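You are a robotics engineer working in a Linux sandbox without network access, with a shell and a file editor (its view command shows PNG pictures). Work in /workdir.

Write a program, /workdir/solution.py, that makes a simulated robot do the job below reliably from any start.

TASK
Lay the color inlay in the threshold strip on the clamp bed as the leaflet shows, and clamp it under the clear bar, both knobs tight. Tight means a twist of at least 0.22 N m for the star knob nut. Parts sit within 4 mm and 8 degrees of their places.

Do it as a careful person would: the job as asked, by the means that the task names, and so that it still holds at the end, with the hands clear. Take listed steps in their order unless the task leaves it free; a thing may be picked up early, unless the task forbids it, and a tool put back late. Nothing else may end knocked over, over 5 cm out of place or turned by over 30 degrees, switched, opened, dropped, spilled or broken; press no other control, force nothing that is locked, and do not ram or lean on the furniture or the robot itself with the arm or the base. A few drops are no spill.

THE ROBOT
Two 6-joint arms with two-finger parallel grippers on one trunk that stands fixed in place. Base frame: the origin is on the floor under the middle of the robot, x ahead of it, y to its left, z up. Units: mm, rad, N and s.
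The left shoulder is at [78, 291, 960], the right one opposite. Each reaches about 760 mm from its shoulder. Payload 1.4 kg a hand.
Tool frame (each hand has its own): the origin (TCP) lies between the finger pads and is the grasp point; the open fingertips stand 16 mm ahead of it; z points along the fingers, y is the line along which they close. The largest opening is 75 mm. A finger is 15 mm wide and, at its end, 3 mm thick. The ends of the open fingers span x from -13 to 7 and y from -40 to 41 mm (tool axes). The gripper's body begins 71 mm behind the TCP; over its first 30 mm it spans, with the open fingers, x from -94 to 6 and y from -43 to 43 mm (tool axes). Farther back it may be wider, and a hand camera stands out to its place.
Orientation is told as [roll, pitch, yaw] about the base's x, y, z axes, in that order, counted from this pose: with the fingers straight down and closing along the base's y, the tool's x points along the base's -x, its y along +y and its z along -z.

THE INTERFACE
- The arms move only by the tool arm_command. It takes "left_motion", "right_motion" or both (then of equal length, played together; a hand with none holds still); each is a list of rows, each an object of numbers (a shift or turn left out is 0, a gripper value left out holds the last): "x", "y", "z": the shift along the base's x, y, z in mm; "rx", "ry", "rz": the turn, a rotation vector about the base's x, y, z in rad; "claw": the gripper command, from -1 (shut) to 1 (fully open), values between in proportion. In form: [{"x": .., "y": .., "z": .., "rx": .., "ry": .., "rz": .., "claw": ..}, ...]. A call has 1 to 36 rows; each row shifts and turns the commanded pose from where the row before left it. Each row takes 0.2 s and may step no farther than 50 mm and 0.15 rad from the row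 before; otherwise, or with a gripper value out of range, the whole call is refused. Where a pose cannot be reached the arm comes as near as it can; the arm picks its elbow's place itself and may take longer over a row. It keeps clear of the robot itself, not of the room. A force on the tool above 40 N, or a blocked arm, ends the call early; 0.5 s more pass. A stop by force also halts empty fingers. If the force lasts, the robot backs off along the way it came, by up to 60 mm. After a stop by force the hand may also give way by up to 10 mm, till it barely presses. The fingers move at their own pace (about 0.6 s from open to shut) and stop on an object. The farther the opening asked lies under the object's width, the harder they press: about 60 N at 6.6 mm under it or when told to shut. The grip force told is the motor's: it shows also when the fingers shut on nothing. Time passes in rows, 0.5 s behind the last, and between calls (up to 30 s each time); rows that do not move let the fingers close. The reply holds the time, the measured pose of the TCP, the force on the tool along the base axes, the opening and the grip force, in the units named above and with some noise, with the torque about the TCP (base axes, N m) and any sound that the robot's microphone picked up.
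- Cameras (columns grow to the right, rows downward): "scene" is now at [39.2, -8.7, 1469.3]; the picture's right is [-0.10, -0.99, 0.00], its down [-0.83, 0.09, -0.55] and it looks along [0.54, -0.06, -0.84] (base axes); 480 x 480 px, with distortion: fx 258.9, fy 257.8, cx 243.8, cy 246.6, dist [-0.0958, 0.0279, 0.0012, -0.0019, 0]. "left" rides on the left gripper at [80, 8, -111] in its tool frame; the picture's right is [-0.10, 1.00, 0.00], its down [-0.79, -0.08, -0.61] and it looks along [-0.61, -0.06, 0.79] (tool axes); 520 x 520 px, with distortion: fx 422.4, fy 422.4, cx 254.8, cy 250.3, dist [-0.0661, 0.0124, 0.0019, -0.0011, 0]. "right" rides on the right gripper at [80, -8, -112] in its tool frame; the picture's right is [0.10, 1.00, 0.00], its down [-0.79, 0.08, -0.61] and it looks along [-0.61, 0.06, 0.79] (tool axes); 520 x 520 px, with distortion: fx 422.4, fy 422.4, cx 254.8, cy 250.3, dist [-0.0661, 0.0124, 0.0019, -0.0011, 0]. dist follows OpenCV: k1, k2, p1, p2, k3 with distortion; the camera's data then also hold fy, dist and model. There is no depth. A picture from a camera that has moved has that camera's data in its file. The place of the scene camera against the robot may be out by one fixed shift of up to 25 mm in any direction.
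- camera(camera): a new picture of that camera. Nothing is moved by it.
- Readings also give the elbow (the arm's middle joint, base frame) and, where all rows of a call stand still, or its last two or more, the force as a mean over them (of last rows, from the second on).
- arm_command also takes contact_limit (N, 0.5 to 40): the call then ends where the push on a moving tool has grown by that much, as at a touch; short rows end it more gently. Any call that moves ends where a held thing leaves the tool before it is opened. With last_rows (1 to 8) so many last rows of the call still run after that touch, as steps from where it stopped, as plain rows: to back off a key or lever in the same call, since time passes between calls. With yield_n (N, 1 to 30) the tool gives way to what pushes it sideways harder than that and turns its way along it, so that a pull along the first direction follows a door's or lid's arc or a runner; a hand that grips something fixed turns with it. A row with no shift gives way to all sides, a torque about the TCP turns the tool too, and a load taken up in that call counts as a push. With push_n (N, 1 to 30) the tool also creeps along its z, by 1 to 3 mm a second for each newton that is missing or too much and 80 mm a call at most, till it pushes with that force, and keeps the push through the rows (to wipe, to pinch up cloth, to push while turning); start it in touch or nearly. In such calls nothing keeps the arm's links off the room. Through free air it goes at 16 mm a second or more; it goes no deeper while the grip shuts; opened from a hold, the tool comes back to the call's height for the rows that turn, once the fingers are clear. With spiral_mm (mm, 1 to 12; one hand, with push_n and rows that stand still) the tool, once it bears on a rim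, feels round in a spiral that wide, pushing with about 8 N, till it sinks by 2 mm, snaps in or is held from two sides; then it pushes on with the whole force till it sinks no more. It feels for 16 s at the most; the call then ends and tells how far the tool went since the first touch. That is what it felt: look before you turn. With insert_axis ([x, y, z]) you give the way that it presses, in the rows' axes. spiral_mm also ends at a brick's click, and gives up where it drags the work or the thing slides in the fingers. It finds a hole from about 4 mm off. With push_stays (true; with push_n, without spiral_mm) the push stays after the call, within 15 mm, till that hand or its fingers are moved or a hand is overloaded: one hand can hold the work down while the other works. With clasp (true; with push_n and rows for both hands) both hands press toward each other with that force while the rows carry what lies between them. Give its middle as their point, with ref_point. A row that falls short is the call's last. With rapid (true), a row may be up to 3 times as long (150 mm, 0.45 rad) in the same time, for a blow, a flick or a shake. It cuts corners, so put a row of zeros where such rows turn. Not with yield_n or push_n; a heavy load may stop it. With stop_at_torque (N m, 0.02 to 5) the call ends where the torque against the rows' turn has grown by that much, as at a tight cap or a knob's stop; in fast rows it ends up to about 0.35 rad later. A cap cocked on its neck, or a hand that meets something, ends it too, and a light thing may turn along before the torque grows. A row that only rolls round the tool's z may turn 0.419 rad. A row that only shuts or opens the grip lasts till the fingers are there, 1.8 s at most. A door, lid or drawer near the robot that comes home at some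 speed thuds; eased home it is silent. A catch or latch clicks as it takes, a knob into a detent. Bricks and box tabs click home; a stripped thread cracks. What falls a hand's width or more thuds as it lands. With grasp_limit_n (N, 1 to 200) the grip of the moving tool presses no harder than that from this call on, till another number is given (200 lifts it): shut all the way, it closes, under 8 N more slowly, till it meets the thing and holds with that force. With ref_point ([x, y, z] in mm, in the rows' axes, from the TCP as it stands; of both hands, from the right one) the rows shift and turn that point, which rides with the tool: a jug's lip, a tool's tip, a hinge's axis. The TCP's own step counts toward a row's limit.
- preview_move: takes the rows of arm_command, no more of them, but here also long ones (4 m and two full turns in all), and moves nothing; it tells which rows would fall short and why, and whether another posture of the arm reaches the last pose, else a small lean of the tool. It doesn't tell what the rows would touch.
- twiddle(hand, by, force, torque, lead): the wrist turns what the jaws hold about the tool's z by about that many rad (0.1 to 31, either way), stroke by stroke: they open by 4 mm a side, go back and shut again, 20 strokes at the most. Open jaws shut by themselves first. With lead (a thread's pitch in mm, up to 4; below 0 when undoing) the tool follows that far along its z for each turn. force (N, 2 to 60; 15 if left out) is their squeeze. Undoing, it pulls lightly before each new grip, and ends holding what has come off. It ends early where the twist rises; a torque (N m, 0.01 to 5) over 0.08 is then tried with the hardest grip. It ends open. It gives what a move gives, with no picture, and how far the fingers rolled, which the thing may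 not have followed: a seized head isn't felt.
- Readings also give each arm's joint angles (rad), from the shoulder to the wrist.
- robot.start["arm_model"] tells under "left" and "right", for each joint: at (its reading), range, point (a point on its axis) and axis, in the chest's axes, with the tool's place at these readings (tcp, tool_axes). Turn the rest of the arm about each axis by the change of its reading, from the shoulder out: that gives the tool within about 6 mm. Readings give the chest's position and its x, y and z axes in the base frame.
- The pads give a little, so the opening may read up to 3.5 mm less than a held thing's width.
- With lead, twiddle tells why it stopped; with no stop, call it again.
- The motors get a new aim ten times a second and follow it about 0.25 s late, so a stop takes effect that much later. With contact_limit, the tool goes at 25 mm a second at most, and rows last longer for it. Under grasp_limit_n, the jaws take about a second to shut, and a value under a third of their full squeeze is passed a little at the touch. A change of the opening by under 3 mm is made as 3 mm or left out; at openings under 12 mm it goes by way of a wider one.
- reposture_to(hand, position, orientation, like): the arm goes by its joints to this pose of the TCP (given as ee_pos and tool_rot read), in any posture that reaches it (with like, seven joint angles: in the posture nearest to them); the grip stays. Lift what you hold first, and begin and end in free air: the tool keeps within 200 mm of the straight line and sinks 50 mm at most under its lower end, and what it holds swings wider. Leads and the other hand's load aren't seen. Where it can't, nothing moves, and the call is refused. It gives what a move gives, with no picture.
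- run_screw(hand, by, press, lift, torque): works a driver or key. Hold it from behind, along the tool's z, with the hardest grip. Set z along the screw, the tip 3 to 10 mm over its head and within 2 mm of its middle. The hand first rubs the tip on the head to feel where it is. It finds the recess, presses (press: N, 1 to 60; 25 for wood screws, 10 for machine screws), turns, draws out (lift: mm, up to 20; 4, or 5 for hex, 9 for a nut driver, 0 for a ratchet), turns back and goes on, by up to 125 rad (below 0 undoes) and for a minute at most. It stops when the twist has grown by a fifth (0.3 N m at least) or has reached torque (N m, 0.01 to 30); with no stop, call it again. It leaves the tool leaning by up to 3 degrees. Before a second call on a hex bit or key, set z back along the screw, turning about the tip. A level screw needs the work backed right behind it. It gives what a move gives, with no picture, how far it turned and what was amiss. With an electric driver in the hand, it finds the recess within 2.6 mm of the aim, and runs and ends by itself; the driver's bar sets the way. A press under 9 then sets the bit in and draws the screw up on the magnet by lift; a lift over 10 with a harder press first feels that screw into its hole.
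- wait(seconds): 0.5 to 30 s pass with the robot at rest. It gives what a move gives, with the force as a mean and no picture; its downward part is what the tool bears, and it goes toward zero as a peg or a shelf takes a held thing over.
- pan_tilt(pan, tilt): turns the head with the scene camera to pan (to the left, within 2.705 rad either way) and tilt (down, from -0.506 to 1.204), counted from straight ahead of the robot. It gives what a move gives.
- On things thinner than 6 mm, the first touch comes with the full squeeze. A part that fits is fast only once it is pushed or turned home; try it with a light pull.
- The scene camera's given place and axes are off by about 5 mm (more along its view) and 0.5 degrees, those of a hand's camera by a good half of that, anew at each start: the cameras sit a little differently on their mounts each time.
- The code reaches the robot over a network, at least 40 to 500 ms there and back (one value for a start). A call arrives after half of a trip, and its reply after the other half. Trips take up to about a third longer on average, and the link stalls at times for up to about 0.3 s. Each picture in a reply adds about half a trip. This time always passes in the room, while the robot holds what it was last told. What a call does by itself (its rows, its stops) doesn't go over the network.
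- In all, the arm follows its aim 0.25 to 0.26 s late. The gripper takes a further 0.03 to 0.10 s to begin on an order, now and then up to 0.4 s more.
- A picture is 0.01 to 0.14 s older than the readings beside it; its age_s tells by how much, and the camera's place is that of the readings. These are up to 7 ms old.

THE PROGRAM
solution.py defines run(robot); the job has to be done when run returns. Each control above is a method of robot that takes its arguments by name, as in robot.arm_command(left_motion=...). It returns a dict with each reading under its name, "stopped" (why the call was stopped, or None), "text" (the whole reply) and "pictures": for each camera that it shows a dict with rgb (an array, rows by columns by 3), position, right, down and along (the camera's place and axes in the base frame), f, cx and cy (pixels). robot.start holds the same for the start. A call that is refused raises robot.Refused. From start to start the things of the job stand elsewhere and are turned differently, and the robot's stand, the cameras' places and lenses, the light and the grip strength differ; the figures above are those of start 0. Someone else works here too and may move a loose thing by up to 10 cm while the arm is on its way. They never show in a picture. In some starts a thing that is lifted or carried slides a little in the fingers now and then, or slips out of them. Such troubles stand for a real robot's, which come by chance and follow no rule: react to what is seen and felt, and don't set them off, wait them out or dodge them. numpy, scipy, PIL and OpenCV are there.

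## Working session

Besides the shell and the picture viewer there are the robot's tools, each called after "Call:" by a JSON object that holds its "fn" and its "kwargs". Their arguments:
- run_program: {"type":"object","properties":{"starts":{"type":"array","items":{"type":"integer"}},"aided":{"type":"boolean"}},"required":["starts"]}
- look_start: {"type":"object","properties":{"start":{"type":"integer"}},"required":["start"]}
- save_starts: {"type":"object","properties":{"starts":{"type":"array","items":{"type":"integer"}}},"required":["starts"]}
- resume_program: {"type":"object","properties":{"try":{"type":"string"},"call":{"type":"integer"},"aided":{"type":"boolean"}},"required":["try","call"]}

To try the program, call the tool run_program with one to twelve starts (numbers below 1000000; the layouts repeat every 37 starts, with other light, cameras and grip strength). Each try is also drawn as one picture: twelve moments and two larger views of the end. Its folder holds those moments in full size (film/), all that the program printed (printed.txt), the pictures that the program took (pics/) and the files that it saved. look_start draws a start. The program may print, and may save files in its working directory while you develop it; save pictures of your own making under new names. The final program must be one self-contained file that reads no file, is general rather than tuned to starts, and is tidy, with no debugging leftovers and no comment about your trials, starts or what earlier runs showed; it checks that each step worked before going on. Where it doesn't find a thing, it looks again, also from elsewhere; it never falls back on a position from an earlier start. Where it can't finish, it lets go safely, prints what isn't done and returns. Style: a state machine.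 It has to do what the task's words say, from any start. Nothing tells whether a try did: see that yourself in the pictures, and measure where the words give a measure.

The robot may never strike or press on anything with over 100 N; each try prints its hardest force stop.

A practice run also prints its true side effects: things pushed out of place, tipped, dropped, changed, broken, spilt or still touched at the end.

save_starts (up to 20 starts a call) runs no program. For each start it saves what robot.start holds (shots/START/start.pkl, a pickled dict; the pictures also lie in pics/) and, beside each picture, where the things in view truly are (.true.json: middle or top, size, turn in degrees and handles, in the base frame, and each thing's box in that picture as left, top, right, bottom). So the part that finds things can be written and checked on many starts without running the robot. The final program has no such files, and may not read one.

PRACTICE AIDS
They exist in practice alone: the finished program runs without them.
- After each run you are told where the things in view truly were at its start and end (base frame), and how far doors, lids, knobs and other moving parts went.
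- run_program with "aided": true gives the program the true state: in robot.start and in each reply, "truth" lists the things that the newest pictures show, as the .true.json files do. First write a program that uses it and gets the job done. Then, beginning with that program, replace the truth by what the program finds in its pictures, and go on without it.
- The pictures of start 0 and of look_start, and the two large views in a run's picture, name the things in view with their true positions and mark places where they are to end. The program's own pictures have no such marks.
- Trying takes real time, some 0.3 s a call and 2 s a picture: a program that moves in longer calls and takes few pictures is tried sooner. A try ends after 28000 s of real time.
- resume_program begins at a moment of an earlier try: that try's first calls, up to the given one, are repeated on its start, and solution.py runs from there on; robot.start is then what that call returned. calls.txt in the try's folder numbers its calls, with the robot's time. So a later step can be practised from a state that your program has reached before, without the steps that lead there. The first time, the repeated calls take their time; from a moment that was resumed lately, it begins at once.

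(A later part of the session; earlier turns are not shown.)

```bash
cd /workdir; ls src dev runs | head -100; wc -l src/*.py; cat runs/012_start17/dbg.txt | head -150
```

```text
dev:
armfit.py
barreach.py
base.py
bedfit.py
bedgeo.py
build.sh
cam.py
clreach.py
col2.py
col3.py
debug.py
det1.py
det2.py
fake.py
fingerfit.py
kin.py
kin2.py
lib.py
plan1.py
sheet.py
t_first.py
t_lash.py
t_rad.py
t_survey.py

runs:
002_start1
003_start3
004_start4
005_start3
005_start4
005_start8
006_start3
006_start4
007_start3
008_start0
008_start4
009_start0
009_start12
009_start14
009_start17
009_start18
009_start2
009_start5
009_start6
009_start7
009_start9
010_start14
010_start5
011_start5
012_start17

src:
00_head.py
10_geom.py
20_arm.py
30_view.py
40_things.py
50_fit.py
55_find.py
60_bench.py
70_plan.py
80_work.py
   12 src/00_head.py
  160 src/10_geom.py
  252 src/20_arm.py
  115 src/30_view.py
  149 src/40_things.py
  122 src/50_fit.py
  243 src/55_find.py
  316 src/60_bench.py
  168 src/70_plan.py
  204 src/80_work.py
 1741 total
bed [523.3  22.9 757.2] 0.27 0.97 573 {'scene': 0.2445090365409851}
look 1 left (0.97, 548) at [-154.6   14.6  267.5] moved [ -1.6 -11.2  -0.8  -2.2  -0.6   1.2]
look 2 left (0.74, 175) at [ 12.  150.8 143.9] moved [ 3.9  2.9  7.  -1.1 -0.7  0.2]
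look 3 left (0.92, 345) at [ -1.9 132.  122. ] moved [ 0.1  2.9 -3.3 -0.2  0.3  0.3]
look 4 left (0.96, 258) at [-220.1   46.1  228.2] moved [ 1.4  0.4 -2.  -0.1 -0.3  0. ]
  found pink piece 20.95 0.93 [-114.3  226.9    6.2] 106.28 0.0
  found green piece 18.06 0.93 [-32.5 254.    6.2] -148.46 0.0
look 5 left (0.96, 234) at [-26.1  73.2 201.3] moved [-2.4 -1.3 -0.8 -0.  -0.2 -0.1]
look 6 left (0.95, 167) at [-170.5  334.9  242.5] moved [-2.  -0.1  3.7 -0.6 -0.   0.1]
  found pink piece 18.94 0.97 [-172.3  262.7    6.2] 51.54 0.01
  found black piece 18.34 0.92 [-160.3  359.3    6.2] 49.6 0.01
  found knob 14.22 0.91 [-46.5 343.7  11.5] 17.46 0.01
  found blue piece 15.86 0.96 [ 26.9 347.6   6.2] 120.09 0.0
look 7 left (0.99, 122) at [-64.3 337.6 217.2] moved [-0.8  0.7 -1.3 -0.1  0.1  0.1]
look 8 right (0.98, 572) at [-139.5  -59.5  266.4] moved [ 2.5 -7.3 -1.8  0.2 -1.6 -0.7]
look 9 right (0.93, 226) at [   6.7 -152.   130.3] moved [ 0.5  2.6  0.8  0.4 -0.4  0. ]
look 10 right (0.92, 434) at [   3.8 -141.2  124.4] moved [ 2.1 -0.6 -0.  -0.5  0.4 -0.3]
look 11 right (0.95, 267) at [-214.6  -47.8  225.8] moved [ 1.7 -1.9 -2.8 -0.2 -0.2 -0.1]
  found green piece 17.27 0.89 [  -1.5 -240.2    6.2] -58.73 0.0
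look 12 right (0.93, 223) at [-19.1 -72.5 200.3] moved [-2.3  1.9 -1.1  0.2 -0.2  0.2]
  found blue piece 17.42 0.89 [ 122.1 -254.1    6.2] 125.75 0.0
look 13 right (1.0, 201) at [-162.6 -336.9  242.4] moved [ 2.8  0.3  3.   0.2 -0.3 -0. ]
  found black piece 15.96 0.87 [-121.3 -251.     6.2] -104.49 0.0
  found brown piece 14.97 0.89 [  61.1 -286.7    6.2] -12.09 0.0
look 14 right (1.0, 131) at [ -60.7 -338.1  217.6] moved [-1.7  0.2  0.2  0.2  0.2 -0. ]
slab strip 1.79 1.57 [-114.    0.]
  way 0 0.7 1173 2.34 [-115.6   -1.    -1.9] 0.2
slab bar 1.28 1.57 [102.   0.]
  way 0 0.96 1925 0.88 [100.3  -0.   -0.8] 0.09
look 15 right (0.98, 224) at [-295.4 -260.7  254.1] moved [ 1.5  1.3  3.  -0.1  0.2 -0. ]
  found brown piece 14.61 0.91 [-198.1 -330.8   -0.9] -45.23 22.21
look 16 left (0.92, 173) at [-297.7  289.1  254.8] moved [ 3.  -1.6  1.6  0.   0.5  0. ]
look 17 left (1.0, 66) at [ 21.7 205.3 194.5] moved [-0.4  0.3 -0.2 -0.1  0.1  0.1]
look 18 left (1.0, 86) at [-142.8  446.5  250.3] moved [-0.4  1.4 -0.  -0.   0.   0.2]
look 19 right (1.0, 59) at [  33.3 -176.1  194.4] moved [-0.6 -0.3 -0.4  0.1  0.1 -0.1]
look 20 left (1.0, 47) at [  7.2 428.2 218.9] moved [-1.   0.6 -0.4  0.   0.1  0.1]
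look 21 right (1.0, 35) at [  27.4 -454.8  220. ] moved [ 0.5  0.2  0.2  0.1 -0.  -0. ]
look 22 right (0.96, 134) at [-294.  -485.4  251.9] moved [ 1.8  3.1  0.   0.1  0.1 -0. ]
look 23 left (0.98, 393) at [-142.5   45.4  170.3] moved [-0.   1.4  1.2  0.   0.2 -0. ]
look 24 left (0.99, 266) at [ 26.   59.2 147.6] moved [-1.   1.1  0.6  0.1 -0.1  0.1]
look 25 right (0.96, 299) at [-144.5 -190.3  167.6] moved [-1.9 -1.6  1.8 -0.1  0.2 -0. ]
look 26 left (0.96, 315) at [-149.9  175.2  168. ] moved [-0.8  0.1  1.   0.1  0.2  0.1]
look 27 left (0.94, 291) at [ 35.2 175.6 163.6] moved [-0.3 -1.9 -0.1  0.  -0.  -0.2]
look 28 right (0.98, 399) at [  49.7 -218.8  147.1] moved [ 0.7 -0.  -0.5 -0.1  0.1 -0.1]
look 29 right (0.96, 197) at [   6.3 -307.6  154.4] moved [-0.7 -0.6 -0.2  0.1  0.   0.1]
look 30 left (0.91, 185) at [ -0.7 311.1 158.4] moved [-0.6  1.2  0.8 -0.1 -0.1 -0.1]
look 31 left (0.91, 152) at [-97.5 337.4 162.8] moved [ 0.7 -1.  -0.8 -0.1  0.   0. ]
  found pink piece 17.63 0.95 [-113.9  231.8    6.2] 104.88 0.0
look 32 right (0.91, 172) at [-154.4 -313.9  166.4] moved [-0.1 -0.3 -0.   0.   0.   0.1]
look 33 right (0.94, 148) at [  -8.1 -371.4  166. ] moved [-0.5  0.1 -0.3  0.   0.  -0.1]
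look 34 right (1.0, 92) at [ 108.7 -155.9  122.7] moved [ 0.7 -0.5  0.   0.  -0.1 -0.1]
look 35 left (1.0, 117) at [-233.9  253.9  164.8] moved [ 1.1  0.2 -0.8  0.1  0.   0. ]
look 36 left (0.87, 126) at [-153.4  429.   168.1] moved [-0.1 -0.9  0.6 -0.1  0.1  0. ]
look 37 right (0.97, 104) at [ -63.1 -471.1  165.3] moved [-0.6  0.3  0.7  0.1  0.2 -0.1]
look 38 left (1.0, 52) at [123.6 117.5 122. ] moved [-0.1  0.1 -0.1 -0.   0.   0. ]
look 39 left (1.0, 66) at [110.  355.2 114.5] moved [-0.8  0.7 -0.6 -0.1  0.1  0.1]
look 40 right (0.95, 117) at [-221.5 -383.6  164. ] moved [ 1.   0.4 -0.5 -0.1 -0.  -0. ]
look 41 left (0.93, 54) at [  2.8 462.6 148.6] moved [-0.2 -0.2  0.1 -0.1  0.1  0.1]
look 42 left (0.99, 111) at [-45.3 496.9 153.5] moved [-0.1  0.6  0.3 -0.1  0.2  0.3]
look 43 left (1.0, 52) at [125.  264.4 119. ] moved [ 0.5  0.1  0.3  0.  -0.1  0. ]
look 44 right (1.0, 60) at [ 114.6 -387.4  115.5] moved [-0.3 -0.9 -0.3  0.2  0.1 -0.2]
look 45 right (0.97, 117) at [-136.8 -516.8  162.3] moved [-0.5  0.6  0.9 -0.   0.1 -0. ]
look 46 left (1.0, 32) at [ 77.2 434.  136.1] moved [-0.2 -0.  -0.2 -0.   0.   0. ]
look 47 left (0.98, 56) at [-192.5  501.2  164.7] moved [ 2.4  0.1  0.9 -0.2  0.2 -0.2]
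look 48 right (1.0, 41) at [  58.  -504.   135.7] moved [-0.3 -0.4 -0.2  0.   0.1 -0.1]
look 49 left (0.97, 249) at [-105.5    0.5  138.5] moved [ 0.9  0.2  0.6 -0.1  0.3  0. ]
look 50 left (0.99, 117) at [ 16.2 -13.6 109.2] moved [-0.4  0.   0.4 -0.  -0.   0. ]
look 51 right (0.98, 160) at [-107.6 -144.6  134.8] moved [ 0.6  0.2 -0.   0.1  0.2 -0.1]
look 52 left (0.99, 162) at [-110.8  138.   134. ] moved [ 0.5  0.8 -0.8 -0.   0.2  0.1]
look 53 right (0.97, 202) at [  79.2 -211.2  122.6] moved [ 0.4 -0.4  1.1  0.   0.   0.1]
look 54 right (1.0, 88) at [-170.4  -75.1  128.9] moved [ 0.6  0.1 -0.7 -0.   0.1  0. ]
look 55 left (0.96, 173) at [ 76.2 223.  126.4] moved [ 0.2 -0.6 -1.8  0.2 -0.1  0. ]
look 56 right (0.89, 127) at [  -2.8 -235.3  134.2] moved [ 0.4 -0.1 -0.   0.1  0.   0.1]
look 57 left (0.92, 140) at [ -7.  228.8 137.5] moved [ 0.4  0.1  0.1 -0.1  0.1 -0. ]
look 58 left (1.0, 63) at [-136.5  144.6  122. ] moved [ 0.8 -0.  -0.  -0.  -0.1  0. ]
look 59 left (1.0, 23) at [76.2 54.6 99.7] moved [0. 0. 0. 0. 0. 0.]
look 60 right (0.99, 74) at [-125.  -277.8  133.5] moved [ 0.2  0.2  0.5 -0.   0.   0.1]
look 61 left (1.0, 62) at [-128.6  265.9  136.4] moved [ 0.4 -0.2  0.3  0.  -0.  -0.1]
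look 62 left (1.0, 60) at [-169.6   38.8  125.3] moved [ 0.1 -0.   0.4 -0.  -0.  -0. ]
look 63 right (0.0, 0) at [ 93.4 -71.7 100.4] moved [0. 0. 0. 0. 0. 0.]
look 64 left (1.0, 59) at [-17.1 352.  135.5] moved [ 0.3 -0.2  0.2 -0.   0.  -0.1]
look 65 right (1.0, 58) at [   0.5 -345.7  133.4] moved [-0.   0.4  0.1  0.   0.1  0.2]
look 66 right (0.99, 114) at [-198.3 -156.5  129.1] moved [ 0.8  0.2 -0.7 -0.   0.1  0. ]
look 67 right (1.0, 47) at [  90.7 -215.7  111. ] moved [ 0.3  0.5 -0.3  0.2 -0.  -0. ]
look 68 left (1.0, 54) at [ 89.6 221.6 111.5] moved [ 0.4 -0.5 -0.1 -0.1 -0.   0. ]
look 69 right (0.95, 62) at [-198.4 -265.6  135.6] moved [ 0.3 -0.5  0.4 -0.1 -0.  -0.1]
look 70 left (1.0, 40) at [-141.2  370.   136.7] moved [ 0.5  0.1  0.   0.  -0.1  0. ]
look 71 right (1.0, 54) at [-113.4 -417.   134.9] moved [ 0.3 -0.7 -0.3 -0.1  0.   0. ]
look 72 right (1.0, 38) at [-154.3 -382.2  131. ] moved [-0.3 -0.3  0.1 -0.   0.  -0. ]
look 73 left (1.0, 26) at [129.  122.2 101.1] moved [ 0.2  0.1  0.2 -0.  -0.   0. ]
look 74 left (1.0, 38) at [-49.  431.  126.7] moved [-0.3 -0.5 -0.3 -0.   0.1 -0. ]
look 75 right (1.0, 28) at [  10.4 -452.   133.3] moved [-0.1  0.2 -0.1  0.   0.   0. ]
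  found knob 8.46 0.77 [ -31.  -464.4   -0.4] -172.15 179.82
plan strip left 0.83 True y-90 l-36 r0 [-115.6    6.4   20.4] 67.6
look 76 left (0.89, 236) at [-112.9    9.2   70.6] moved [-0.6  2.8  1.6  0.1  0.7  0.1]
  way 0 1.0 136 0.36 [-115.9    3.    -0.3] 0.03
plan strip left 0.85 True y-90 l-36 r0 [-115.9   10.5   22. ] 67.6
     settle [-1.2  0.2 -4.3  0.  -0.4 -0.4] lead [-1.2  0.1 -4.3 -0.  -0.4 -0.4]
     settle [-0.9  1.3 -0.4  0.1  0.2 -0. ] lead [-2.   1.3 -4.   0.1 -0.1 -0.4]
     settle [-0.6  1.  -0.1  0.   0.1  0. ] lead [-2.2  1.7 -3.9  0.1 -0.1 -0.3]
  at grip [-1.3 -0.1  0.9 -0.  -0.1 -0.2]
  closed 55.7 [-0.4  0.3  0.7  0.1 -0.3 -0.1]
look 77 left (0.94, 167) at [-126.1   15.2   39.9] moved [-0.2  0.6 -1.1 -0.1  0.2 -0.1]
  held 0.99 139 moved [ 0.9 -0.3  1.  -0.2 -0.6 -0. ] opening 55.7
laying cost 0.37
     settle [  7.5  -2.3 -10.2  -1.8  -1.5   0.1] lead [ 6.8 -4.   8.3 -1.8 -1.6 -0.2]
     settle [ 0.1 -0.   0.2 -0.4 -0.3 -0.1] lead [ 6.  -3.7 10.2 -2.  -1.7 -0.3]
look 78 right (0.76, 254) at [   2.5 -152.8  120.9] moved [ 1.4 -1.6  0.8  0.2  0.4  0.2]
look 79 left (0.94, 101) at [ 0.3  8.  57.5] moved [ 0.7  1.6 -0.5  0.2  0.5  0.3]
  held 0.99 371 moved [-3.1  0.1  2.2  0.   0.2 -0.1] opening 55.7
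  over [ 0.1 -2.8 14.9  0.8  1.   0.5]
     settle [-0.5  3.  -4.3 -0.8 -1.  -0.5] lead [ 6.  -2.8  9.6 -1.9 -1.9 -0.2]
     settle [ 1.1 -1.5  4.2 -0.4 -0.6 -0.1] lead [ 7.2 -4.9 14.  -2.1 -2.4 -0.2]
     settle [ 0.7 -1.1  3.8 -0.3 -0.5  0. ] lead [ 7.6 -5.  15.9 -2.3 -2.6 -0.1]
     settle [ 0.2 -0.6  2.4 -0.2 -0.1 -0.1] lead [ 7.7 -4.7 16.6 -2.3 -2.5 -0.2]
     settle [-0.2 -0.5  1.5 -0.   0.1 -0. ] lead [ 7.3 -5.2 17.  -2.3 -2.3 -0.2]
     settle [-0.2 -0.5  1.3 -0.   0.2 -0.1] lead [ 7.3 -5.3 17.6 -2.3 -2.2 -0.3]
look 80 right (0.77, 307) at [   2.1 -151.3  119.9] moved [ 0.1  0.1 -0.5 -0.1 -0.1 -0. ]
look 81 left (0.87, 98) at [-0.5 10.6 52.9] moved [ 0.1  1.  -0.2  0.1  0.2  0.1]
  held 0.84 315 moved [ 0.1  0.3  0.4  0.4  0.1 -0.5] opening 55.7
  over [-0.1 -0.8 10.2  0.   0.4  0.1]
     settle [-0.1  0.8  0.7 -0.1 -0.4 -0.1] lead [ 7.5 -4.4 17.9 -2.2 -2.4 -0.2]
     settle [-0.5  0.   0.3 -0.1 -0.1 -0.1] lead [ 6.8 -5.1 17.8 -2.4 -2.4 -0.5]
     settle [-0.1 -0.  -1.3 -0.   0.1  0.1] lead [ 7.  -5.  16.4 -2.4 -2.3 -0.2]
     settle [-0.1 -0.  -1.3 -0.   0.1  0.1] lead [ 7.  -5.  15.6 -2.4 -2.2 -0.2]
     settle [-0.5  0.1 -1.7 -0.   0.1  0. ] lead [ 6.5 -4.9 14.6 -2.4 -2.2 -0.2]
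     settle [-0.6  0.4 -1.7  0.1  0.2  0. ] lead [ 6.3 -4.5 13.6 -2.3 -2.1 -0.2]
  down [ 0.1 -0.2  2.6 -0.3 -0.6  0.1]
look 82 right (0.78, 345) at [   2.2 -151.   119.7] moved [-0.   0.3 -0.6 -0.  -0.1 -0. ]
look 83 left (0.89, 240) at [ 4.4  6.5 88.8] moved [ 1.5  0.6 -1.3 -0.1 -0.1  0.2]
  inlay 1.0 136 [ 0.4  1.3  0.6 -0.   0.  -0.1]
```

```bash
cd /workdir; cat src/00_head.py src/10_geom.py src/20_arm.py
```

```text
"""Lays the colour inlay in the threshold strip and clamps it under the clear bar."""

import collections
import itertools
import math

import cv2
import numpy as np
from scipy.optimize import least_squares
from scipy.spatial import ConvexHull
from scipy.spatial.transform import Rotation

# ----------------------------------------------------------------- geometry

UP = np.array([0.0, 0.0, 1.0])
FINGERS_DOWN = np.diag([-1.0, 1.0, -1.0])


def spin(axis, angle):
    """The rotation about axis 0, 1 or 2; an array of angles gives an array of rotations."""
    R = np.zeros(np.shape(angle) + (3, 3))
    i, j = (axis + 1) % 3, (axis + 2) % 3
    R[..., axis, axis] = 1
    R[..., i, i] = R[..., j, j] = np.cos(angle)
    R[..., j, i] = np.sin(angle)
    R[..., i, j] = -R[..., j, i]
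    return R


def rot_x(angle):
    return spin(0, angle)


def rot_y(angle):
    return spin(1, angle)


def rot_z(angle):
    return spin(2, angle)


def rot_exp(v):
    v = np.asarray(v, float)
    angle = np.linalg.norm(v, axis=-1)[..., None, None]
    K = np.cross(np.eye(3), v[..., None, :])
    return np.eye(3) + np.sinc(angle / math.pi) * K + np.sinc(angle / math.tau) ** 2 / 2 * K @ K


def rot_log(R):
    return Rotation.from_matrix(R.reshape(-1, 3, 3)).as_rotvec().reshape(R.shape[:-1])


def unit(v):
    v = np.asarray(v, float)
    return v / (np.linalg.norm(v, axis=-1, keepdims=True) + 1e-12)


def wrap(a, period=math.tau):
    return (a + period / 2) % period - period / 2


def pose(p=(0, 0, 0), R=np.eye(3)):
    T = np.zeros(np.broadcast_shapes(np.shape(p)[:-1], np.shape(R)[:-2]) + (4, 4))
    T[..., :3, 3], T[..., :3, :3], T[..., 3, 3] = p, R, 1
    return T


def inverse(T):
    R = np.swapaxes(T[..., :3, :3], -1, -2)
    return pose(-(R @ T[..., :3, 3:])[..., 0], R)


def apply(T, points):
    moved = np.asarray(points, float) @ np.swapaxes(T[..., :3, :3], -1, -2)
    return moved + (T[:3, 3] if T.ndim == 2 else T[..., None, :3, 3])


def shifted(T, d):
    return pose(T[..., :3, 3] + d, T[..., :3, :3])


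def nudged(T, x):
    """T shifted by x[:3] and turned by x[3:] about its own origin, in the parent's axes."""
    return pose(T[..., :3, 3] + x[..., :3], rot_exp(x[..., 3:]) @ T[..., :3, :3])


def offset(T, origin):
    """The x for which nudged(origin, x) is T."""
    turn = rot_log(T[..., :3, :3] @ np.swapaxes(origin[..., :3, :3], -1, -2))
    return np.concatenate([T[..., :3, 3] - origin[..., :3, 3], turn], axis=-1)


def distance(A, B):
    x = offset(A, B)
    return np.linalg.norm(x[:3]), np.linalg.norm(x[3:])


def heading(T):
    return math.atan2(T[1, 0], T[0, 0])


def tilt(T):
    return math.acos(np.clip(T[2, 2], -1, 1))


def attitude(yaw, lean=0.0, roll=0.0):
    """Hand turned by yaw, leaning about its closing axis, which roll takes out of level."""
    return rot_z(yaw) @ rot_x(roll) @ rot_y(lean) @ FINGERS_DOWN


def grid(*axes):
    """Every combination of the given values, as one flat array for each axis."""
    return [a.ravel() for a in np.meshgrid(*axes, indexing="ij")]


def degrees(first, last, step):
    return np.radians(np.arange(first, last + step / 2, step))


def logistic(x):
    return 1 / (1 + np.exp(-np.clip(x, -30, 30)))


class Solid:
    """A convex body with points sampled along its edges, from a least radius outward."""

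    def __init__(self, corners, spacing=2.0, fillet=0.0, beyond=0.0):
        hull = ConvexHull(corners)
        self.corners = hull.points[hull.vertices]
        self.fillet = fillet
        planes = []
        for e in hull.equations:
            if not any(e[:3] @ p[:3] > 0.99999 for p in planes):
                planes.append(e)
        self.planes = np.array(planes)
        on = abs(self.corners @ self.planes[:, :3].T + self.planes[:, 3]) < 0.02
        rows = []
        for i, j in itertools.combinations(range(len(self.corners)), 2):
            faces = np.nonzero(on[i] & on[j])[0]
            if len(faces) == 2:
                a, d = self.corners[i], self.corners[j] - self.corners[i]
                count = max(1, int(np.linalg.norm(d) / spacing))
                normals = self.planes[faces, :3].ravel()
                rows += [np.r_[a + d * k / (count + 1), unit(d), normals, np.linalg.norm(d) / count]
                         for k in range(1, count + 1)]
        rows = np.array([row for row in rows if math.hypot(*row[:2]) >= beyond])
        self.points, self.tangents, self.face_a, self.face_b, self.lengths = np.split(rows, [3, 6, 9, 12], axis=1)

    def hides(self, eye, points, margin=0.0):
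        """Whether the sight lines from eye to the points pass through the body (its own frame)."""
        grown = self.planes[:, 3] - self.fillet - margin
        start = self.planes[:, :3] @ eye + grown
        rate = (points - eye) @ self.planes[:, :3].T
        t = -start / np.where(abs(rate) < 1e-9, 1e-9, rate)
        enter = np.where(rate < 0, t, 0).max(axis=1)
        leave = np.where(rate >= 0, t, 1).min(axis=1)
        return enter < leave


def prism(outline, low, high):
    return [(x, y, z) for x, y in outline for z in (low, high)]


def box(length, width, low, high):
    return prism([(i * length / 2, j * width / 2) for i in (-1, 1) for j in (-1, 1)], low, high)


def lathe(profile, centre=(0, 0), sides=16):
    turns = np.arange(sides) * 2 * math.pi / sides
    return [(centre[0] + r * math.cos(a), centre[1] + r * math.sin(a), z) for r, z in profile for a in turns]




# ----------------------------------------------------------------- the arms

UPPER_ARM, FOREARM, FOREARM_BEND = 264.0, math.hypot(245, 60), math.atan2(60, 245)
SHOULDER_LINK, WRIST_LINK = 20.0, 74.0
TCP_FROM_WRIST = np.array([43.8, 0.0, 166.3])
JOINT_LOW = np.array([-2.583, -1.536, 0.035, -1.536, 0.035, -2.059])
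JOINT_HIGH = np.array([3.019, 2.059, 3.054, 1.536, 3.107, 2.059])
FULL_OPENING = 75.0
UNMODELLED = np.diag(np.array([0.4, 0.4, 0.4, 0.001, 0.001, 0.001]) ** 2)


class Setback(Exception):
    """A step did not work out; the state machine decides how to go on."""


def shoulder(side):
    return np.array([60.0, -300.0 * side, 960.0])


def forward(side, q):
    """Tool poses in the base frame for joint angles q (the six that move)."""
    swing, lift, elbow, wrist, sideways, roll = np.moveaxis(q, -1, 0)
    tip, fore = lift + elbow + wrist - math.pi, lift + elbow - FOREARM_BEND
    out = SHOULDER_LINK + UPPER_ARM * np.sin(lift) + FOREARM * np.sin(fore) - WRIST_LINK * np.sin(tip)
    up = UPPER_ARM * np.cos(lift) + FOREARM * np.cos(fore) - WRIST_LINK * np.cos(tip)
    R = rot_z(side * swing) @ rot_y(tip) @ rot_x(side * (math.pi / 2 - sideways)) @ rot_z(-side * roll)
    R = R @ FINGERS_DOWN
    p = np.stack([out * np.cos(swing), side * out * np.sin(swing), up], axis=-1)
    return pose(p + shoulder(side) + R @ TCP_FROM_WRIST, R)


def backward(side, T):
    """Joint angles for tool poses, and how far the elbow is from stretched out, in mm."""
    w = T[..., :3, 3] - T[..., :3, :3] @ TCP_FROM_WRIST - shoulder(side)
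    swing = np.arctan2(w[..., 1], w[..., 0])
    R = rot_z(-swing) @ T[..., :3, :3]
    tip, sideways = np.arctan2(-R[..., 0, 2], -R[..., 2, 2]), np.arcsin(np.clip(R[..., 1, 2], -1, 1))
    R = rot_x(-sideways) @ rot_y(-tip) @ R @ FINGERS_DOWN
    out = np.hypot(w[..., 0], w[..., 1]) - SHOULDER_LINK + WRIST_LINK * np.sin(tip)
    up = w[..., 2] + WRIST_LINK * np.cos(tip)
    span = np.hypot(out, up)
    bend = np.arccos(np.clip((span ** 2 - UPPER_ARM ** 2 - FOREARM ** 2) / (2 * UPPER_ARM * FOREARM), -1, 1))
    lift = np.arctan2(out, up) - np.arctan2(FOREARM * np.sin(bend), UPPER_ARM + FOREARM * np.cos(bend))
    elbow = bend + FOREARM_BEND
    roll = -side * np.arctan2(R[..., 1, 0], R[..., 0, 0])
    q = [side * swing, lift, elbow, tip + math.pi - lift - elbow, math.pi / 2 - side * sideways, roll]
    return np.stack(q, axis=-1), UPPER_ARM + FOREARM - span


def gravity_torques(side, q):
    """Rough torques of the arm's own weight on its joints, in N m."""
    swing, lift, elbow, wrist, sideways, roll = np.moveaxis(q, -1, 0)
    tip = lift + elbow + wrist - math.pi
    upper, fore = UPPER_ARM * np.sin(lift), FOREARM * np.sin(lift + elbow - FOREARM_BEND)
    bent = rot_y(tip) @ rot_x(side * (math.pi / 2 - sideways))
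    R = bent @ rot_z(-side * roll) @ FINGERS_DOWN
    hand = R @ np.array([20.0, 0.0, 60.0])
    moment = np.cross(hand, -0.9 * UP)
    at_wrist = 0.9 * hand[..., 0] - 1.15 * WRIST_LINK * np.sin(tip)
    at_elbow = at_wrist + 2.0 * fore
    torques = [0 * swing, at_elbow + 3.3 * upper, at_elbow, at_wrist,
               -side * (moment * bent[..., 0]).sum(-1), side * (moment * R[..., 2]).sum(-1)]
    return np.stack(torques, axis=-1) / 102


class Calibration:
    """Where a hand truly is on the bench, given its joint readings; learnt from pictures.

    The unknowns are the joints' zero errors, their sag under load and their play, small
    displacements of the arm's foot and of the hand on the wrist, and a smooth drift of the hand's
    place with the posture, which is largest where the elbow is nearly straight.
    """

    ZERO, SAG, PLAY, FOOT, FLANGE, DRIFT = (slice(6 * k, 6 * k + 6 if k < 5 else None) for k in range(6))
    SPREAD = np.r_[[0.03] * 6, 1e-6, 0.003, 0.003, 0.015, 0.02, 0.02, 0.002, [0.0007] * 5,
                   [18.0] * 3, [0.012] * 3, [1.0] * 3, [0.004] * 3,
                   np.outer([1.5] * 6 + [0], [1, 1, 1]).ravel() + np.r_[[0] * 18, 6, 1, 2]]

    def __init__(self, side, base):
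        self.side, self.base = side, base
        self.x = np.zeros(len(self.SPREAD))
        self.covariance = np.diag(self.SPREAD ** 2)
        self.sightings = []
        self.slack = np.zeros(6)
        self.last_miss = np.eye(4)

    def moved(self, change):
        """Follows each joint through its play, from -1 to 1."""
        self.slack = np.clip(self.slack + change / 0.004, -1, 1)

    def modelled(self, q, slack, x):
        straight = np.logaddexp(0, (0.98 - q[..., 2:3]) / 0.04) * 0.1
        shapes = np.concatenate([q - (0.2, 0.8, 1.0, 1.1, 1.57, 0.0), straight], axis=-1) * (1, 1, 1, 1, 1, 0.3, 1)
        drift = (shapes[..., None] * x[..., self.DRIFT].reshape(*x.shape[:-1], 7, 3)).sum(axis=-2)
        true = q + x[..., self.ZERO] + x[..., self.SAG] * gravity_torques(self.side, q) + x[..., self.PLAY] * slack
        T = shifted(forward(self.side, true), (rot_z(self.side * q[..., 0]) @ drift[..., None])[..., 0])
        foot = pose(shoulder(self.side))
        return self.base @ nudged(foot, x[..., self.FOOT]) @ inverse(foot) @ T @ nudged(np.eye(4), x[..., self.FLANGE])

    def slopes(self, q, slack):
        steps = self.SPREAD * 1e-3
        T = self.modelled(q[:, None], slack[:, None], self.x + np.diag(steps))
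        return np.swapaxes(offset(T, self.modelled(q, slack, self.x)[:, None]), 1, 2) / steps

    def tool(self, q):
        return self.modelled(q, self.slack, self.x) @ self.last_miss

    def joints(self, T):
        """The readings at which the tool is truly at T, and whether the arm can get there."""
        told = inverse(self.base) @ T
        for _ in range(4):
            q, spare = backward(self.side, told)
            told = forward(self.side, q) @ inverse(self.tool(q)) @ T
        q, spare = backward(self.side, told)
        inside = np.all((q > JOINT_LOW + 0.05) & (q < JOINT_HIGH - 0.05), axis=-1)
        return q, inside & (spare > 4)

    def noise(self, J):
        loose = J[..., self.ZERO] * (0.0015, 0.0005, 0.0005, 0.0015, 0.0012, 0.0012)
        return loose @ np.swapaxes(loose, -1, -2) + UNMODELLED

    def doubt(self, q):
        J = self.slopes(q[None], self.slack[None])[0]
        return J @ self.covariance @ J.T + self.noise(J)

    def learn(self, q, T, information):
        """Takes in that the tool was seen at T."""
        noise = self.noise(self.slopes(q[None], self.slack[None])[0])
        weight = np.linalg.inv(np.eye(6) + information @ noise) @ information
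        self.sightings.append((q, self.slack, T, (weight + weight.T) / 2))
        Q, slack, seen, W = (np.array(column) for column in zip(*self.sightings[-120:]))
        prior = np.diag(self.SPREAD ** -2.0)
        for _ in range(3):
            J, e = self.slopes(Q, slack), offset(self.modelled(Q, slack, self.x), seen)
            trust = 1 / (1 + np.einsum("ni,nij,nj->n", e, W, e) / 40)
            JW = np.swapaxes(J, 1, 2) @ W * trust[:, None, None]
            self.covariance = np.linalg.inv(prior + (JW @ J).sum(axis=0))
            self.x = self.x - self.covariance @ (prior @ self.x + np.einsum("naj,nj->a", JW, e))
        self.last_miss = inverse(self.modelled(q, self.slack, self.x)) @ T


def blend(A, B, shares):
    return nudged(A, np.outer(shares, offset(B, A)))


def eased(count):
    """Shares of a way for count rows, with a gentle start and end."""
    speed = np.minimum(1, np.minimum(np.arange(1, count + 1), np.arange(count, 0, -1)) / 3)
    return np.cumsum(speed) / speed.sum()


class Arm:
    """Moves one arm through true poses on the bench and keeps track of what it was last told."""

    def __init__(self, robot, name):
        self.robot, self.name = robot, name
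        self.side = 1 if name == "right" else -1
        self.model = Calibration(self.side, np.eye(4))
        self.reading = forward(self.side, np.delete(robot.start[name + "_joint angles"], 2))
        self.read(robot.start)
        self.aim = self.reading
        self.told_mount = inverse(self.reading) @ View(robot.start["pictures"][name]).told
        self.mount = self.told_mount
        self.held = self.in_hand = None

    def read(self, reply):
        R = Rotation.from_euler("xyz", reply[self.name + "_tool_rot"]).as_matrix()
        self.arrive(pose(reply[self.name + "_ee_pos"], R @ FINGERS_DOWN))
        self.opening = float(reply[self.name + "_grip_width"])
        self.moment = np.array(reply[self.name + "_moment"], float)

    def arrive(self, reading):
        before, self.reading = self.q, reading
        self.model.moved(self.q - before)

    @property
    def q(self):
        return backward(self.side, self.reading)[0]

    @property
    def tool(self):
        return self.model.tool(self.q)

    @property
    def goal(self):
        """Where the tool would truly be if it had got to its aim."""
        return self.model.tool(backward(self.side, self.aim)[0])

    def reaches(self, T):
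        return self.model.joints(T)[1]

    def told(self, T):
        return forward(self.side, self.model.joints(T)[0])

    def send(self, aims, rest=1, opening=None, **options):
        """One row for each aim. Returns why the rows were stopped, if they were."""
        steps = [np.zeros(6)] * rest
        if len(aims):
            steps = list(offset(np.array(aims), np.array([self.aim, *aims[:-1]]))) + steps
            self.aim = aims[-1]
        rows = [dict(zip(("x", "y", "z", "rx", "ry", "rz"), map(float, step))) for step in steps]
        if opening is not None:
            rows[0]["claw"] = float(np.clip(2 * opening / FULL_OPENING - 1, -1, 1))
        for first in range(0, len(rows), 36):
            reply = self.robot.arm_command(**{self.name + "_motion": rows[first:first + 36]}, **options)
            self.read(reply)
            if reply["stopped"]:
                self.aim = self.reading
                return reply["stopped"]
        return None

    def play(self, aims, **options):
        stopped = self.send(aims, **options)
        if stopped:
            raise Setback(f"the {self.name} arm was stopped: {stopped}")

    def sweep(self, way, step=40.0, **options):
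        """Follows way(shares), a curve of told poses, in as few rows as the step allows."""
        for count in itertools.count(1):
            aims = way(eased(count))
            x = offset(aims, np.array([way(np.zeros(1))[0], *aims[:-1]]))
            if np.linalg.norm(x[:, :3], axis=1).max() < step and np.linalg.norm(x[:, 3:], axis=1).max() < 0.12:
                return self.play(aims, **options)

    def slide(self, T, step=10.0, **options):
        """Takes the aim straight to the true pose T."""
        start, end = self.aim, self.told(T)
        self.sweep(lambda shares: blend(start, end, shares), step, **options)

    def settle(self, T, within=0.5, axes=(1, 1, 0.5), tries=6):
        """Creeps up on T in free air, against the joints' friction."""
        for attempt in range(tries):
            error = offset(self.told(T), self.reading)
            log("     settle", show(error), "lead", show(offset(self.aim, self.reading)))  #dbg
            if np.linalg.norm(error[:3] * axes) < within and np.linalg.norm(error[3:]) < 0.012:
                return
            gain = 0.85 if attempt == 0 else 0.55
            count = 4 + int(np.linalg.norm(error[:3]) / 6 + np.linalg.norm(error[3:]) / 0.08)
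            self.play(blend(self.aim, nudged(self.aim, gain * error), eased(count)), rest=2)

    def descend(self, T, press=0.0):
        """Comes straight down on T, keeping the lead over the joints' friction, and aims press mm beyond."""
        step = offset(self.told(T), self.reading)
        step[:3] += press * unit(step[:3])
        count = 2 + int(np.linalg.norm(step[:3]) / 3)
        self.play(blend(self.aim, nudged(self.aim, step), eased(count)), rest=2)

    def set_opening(self, opening, force=200):
        self.play([], opening=opening, grasp_limit_n=force)
        self.play([], rest=2)
```

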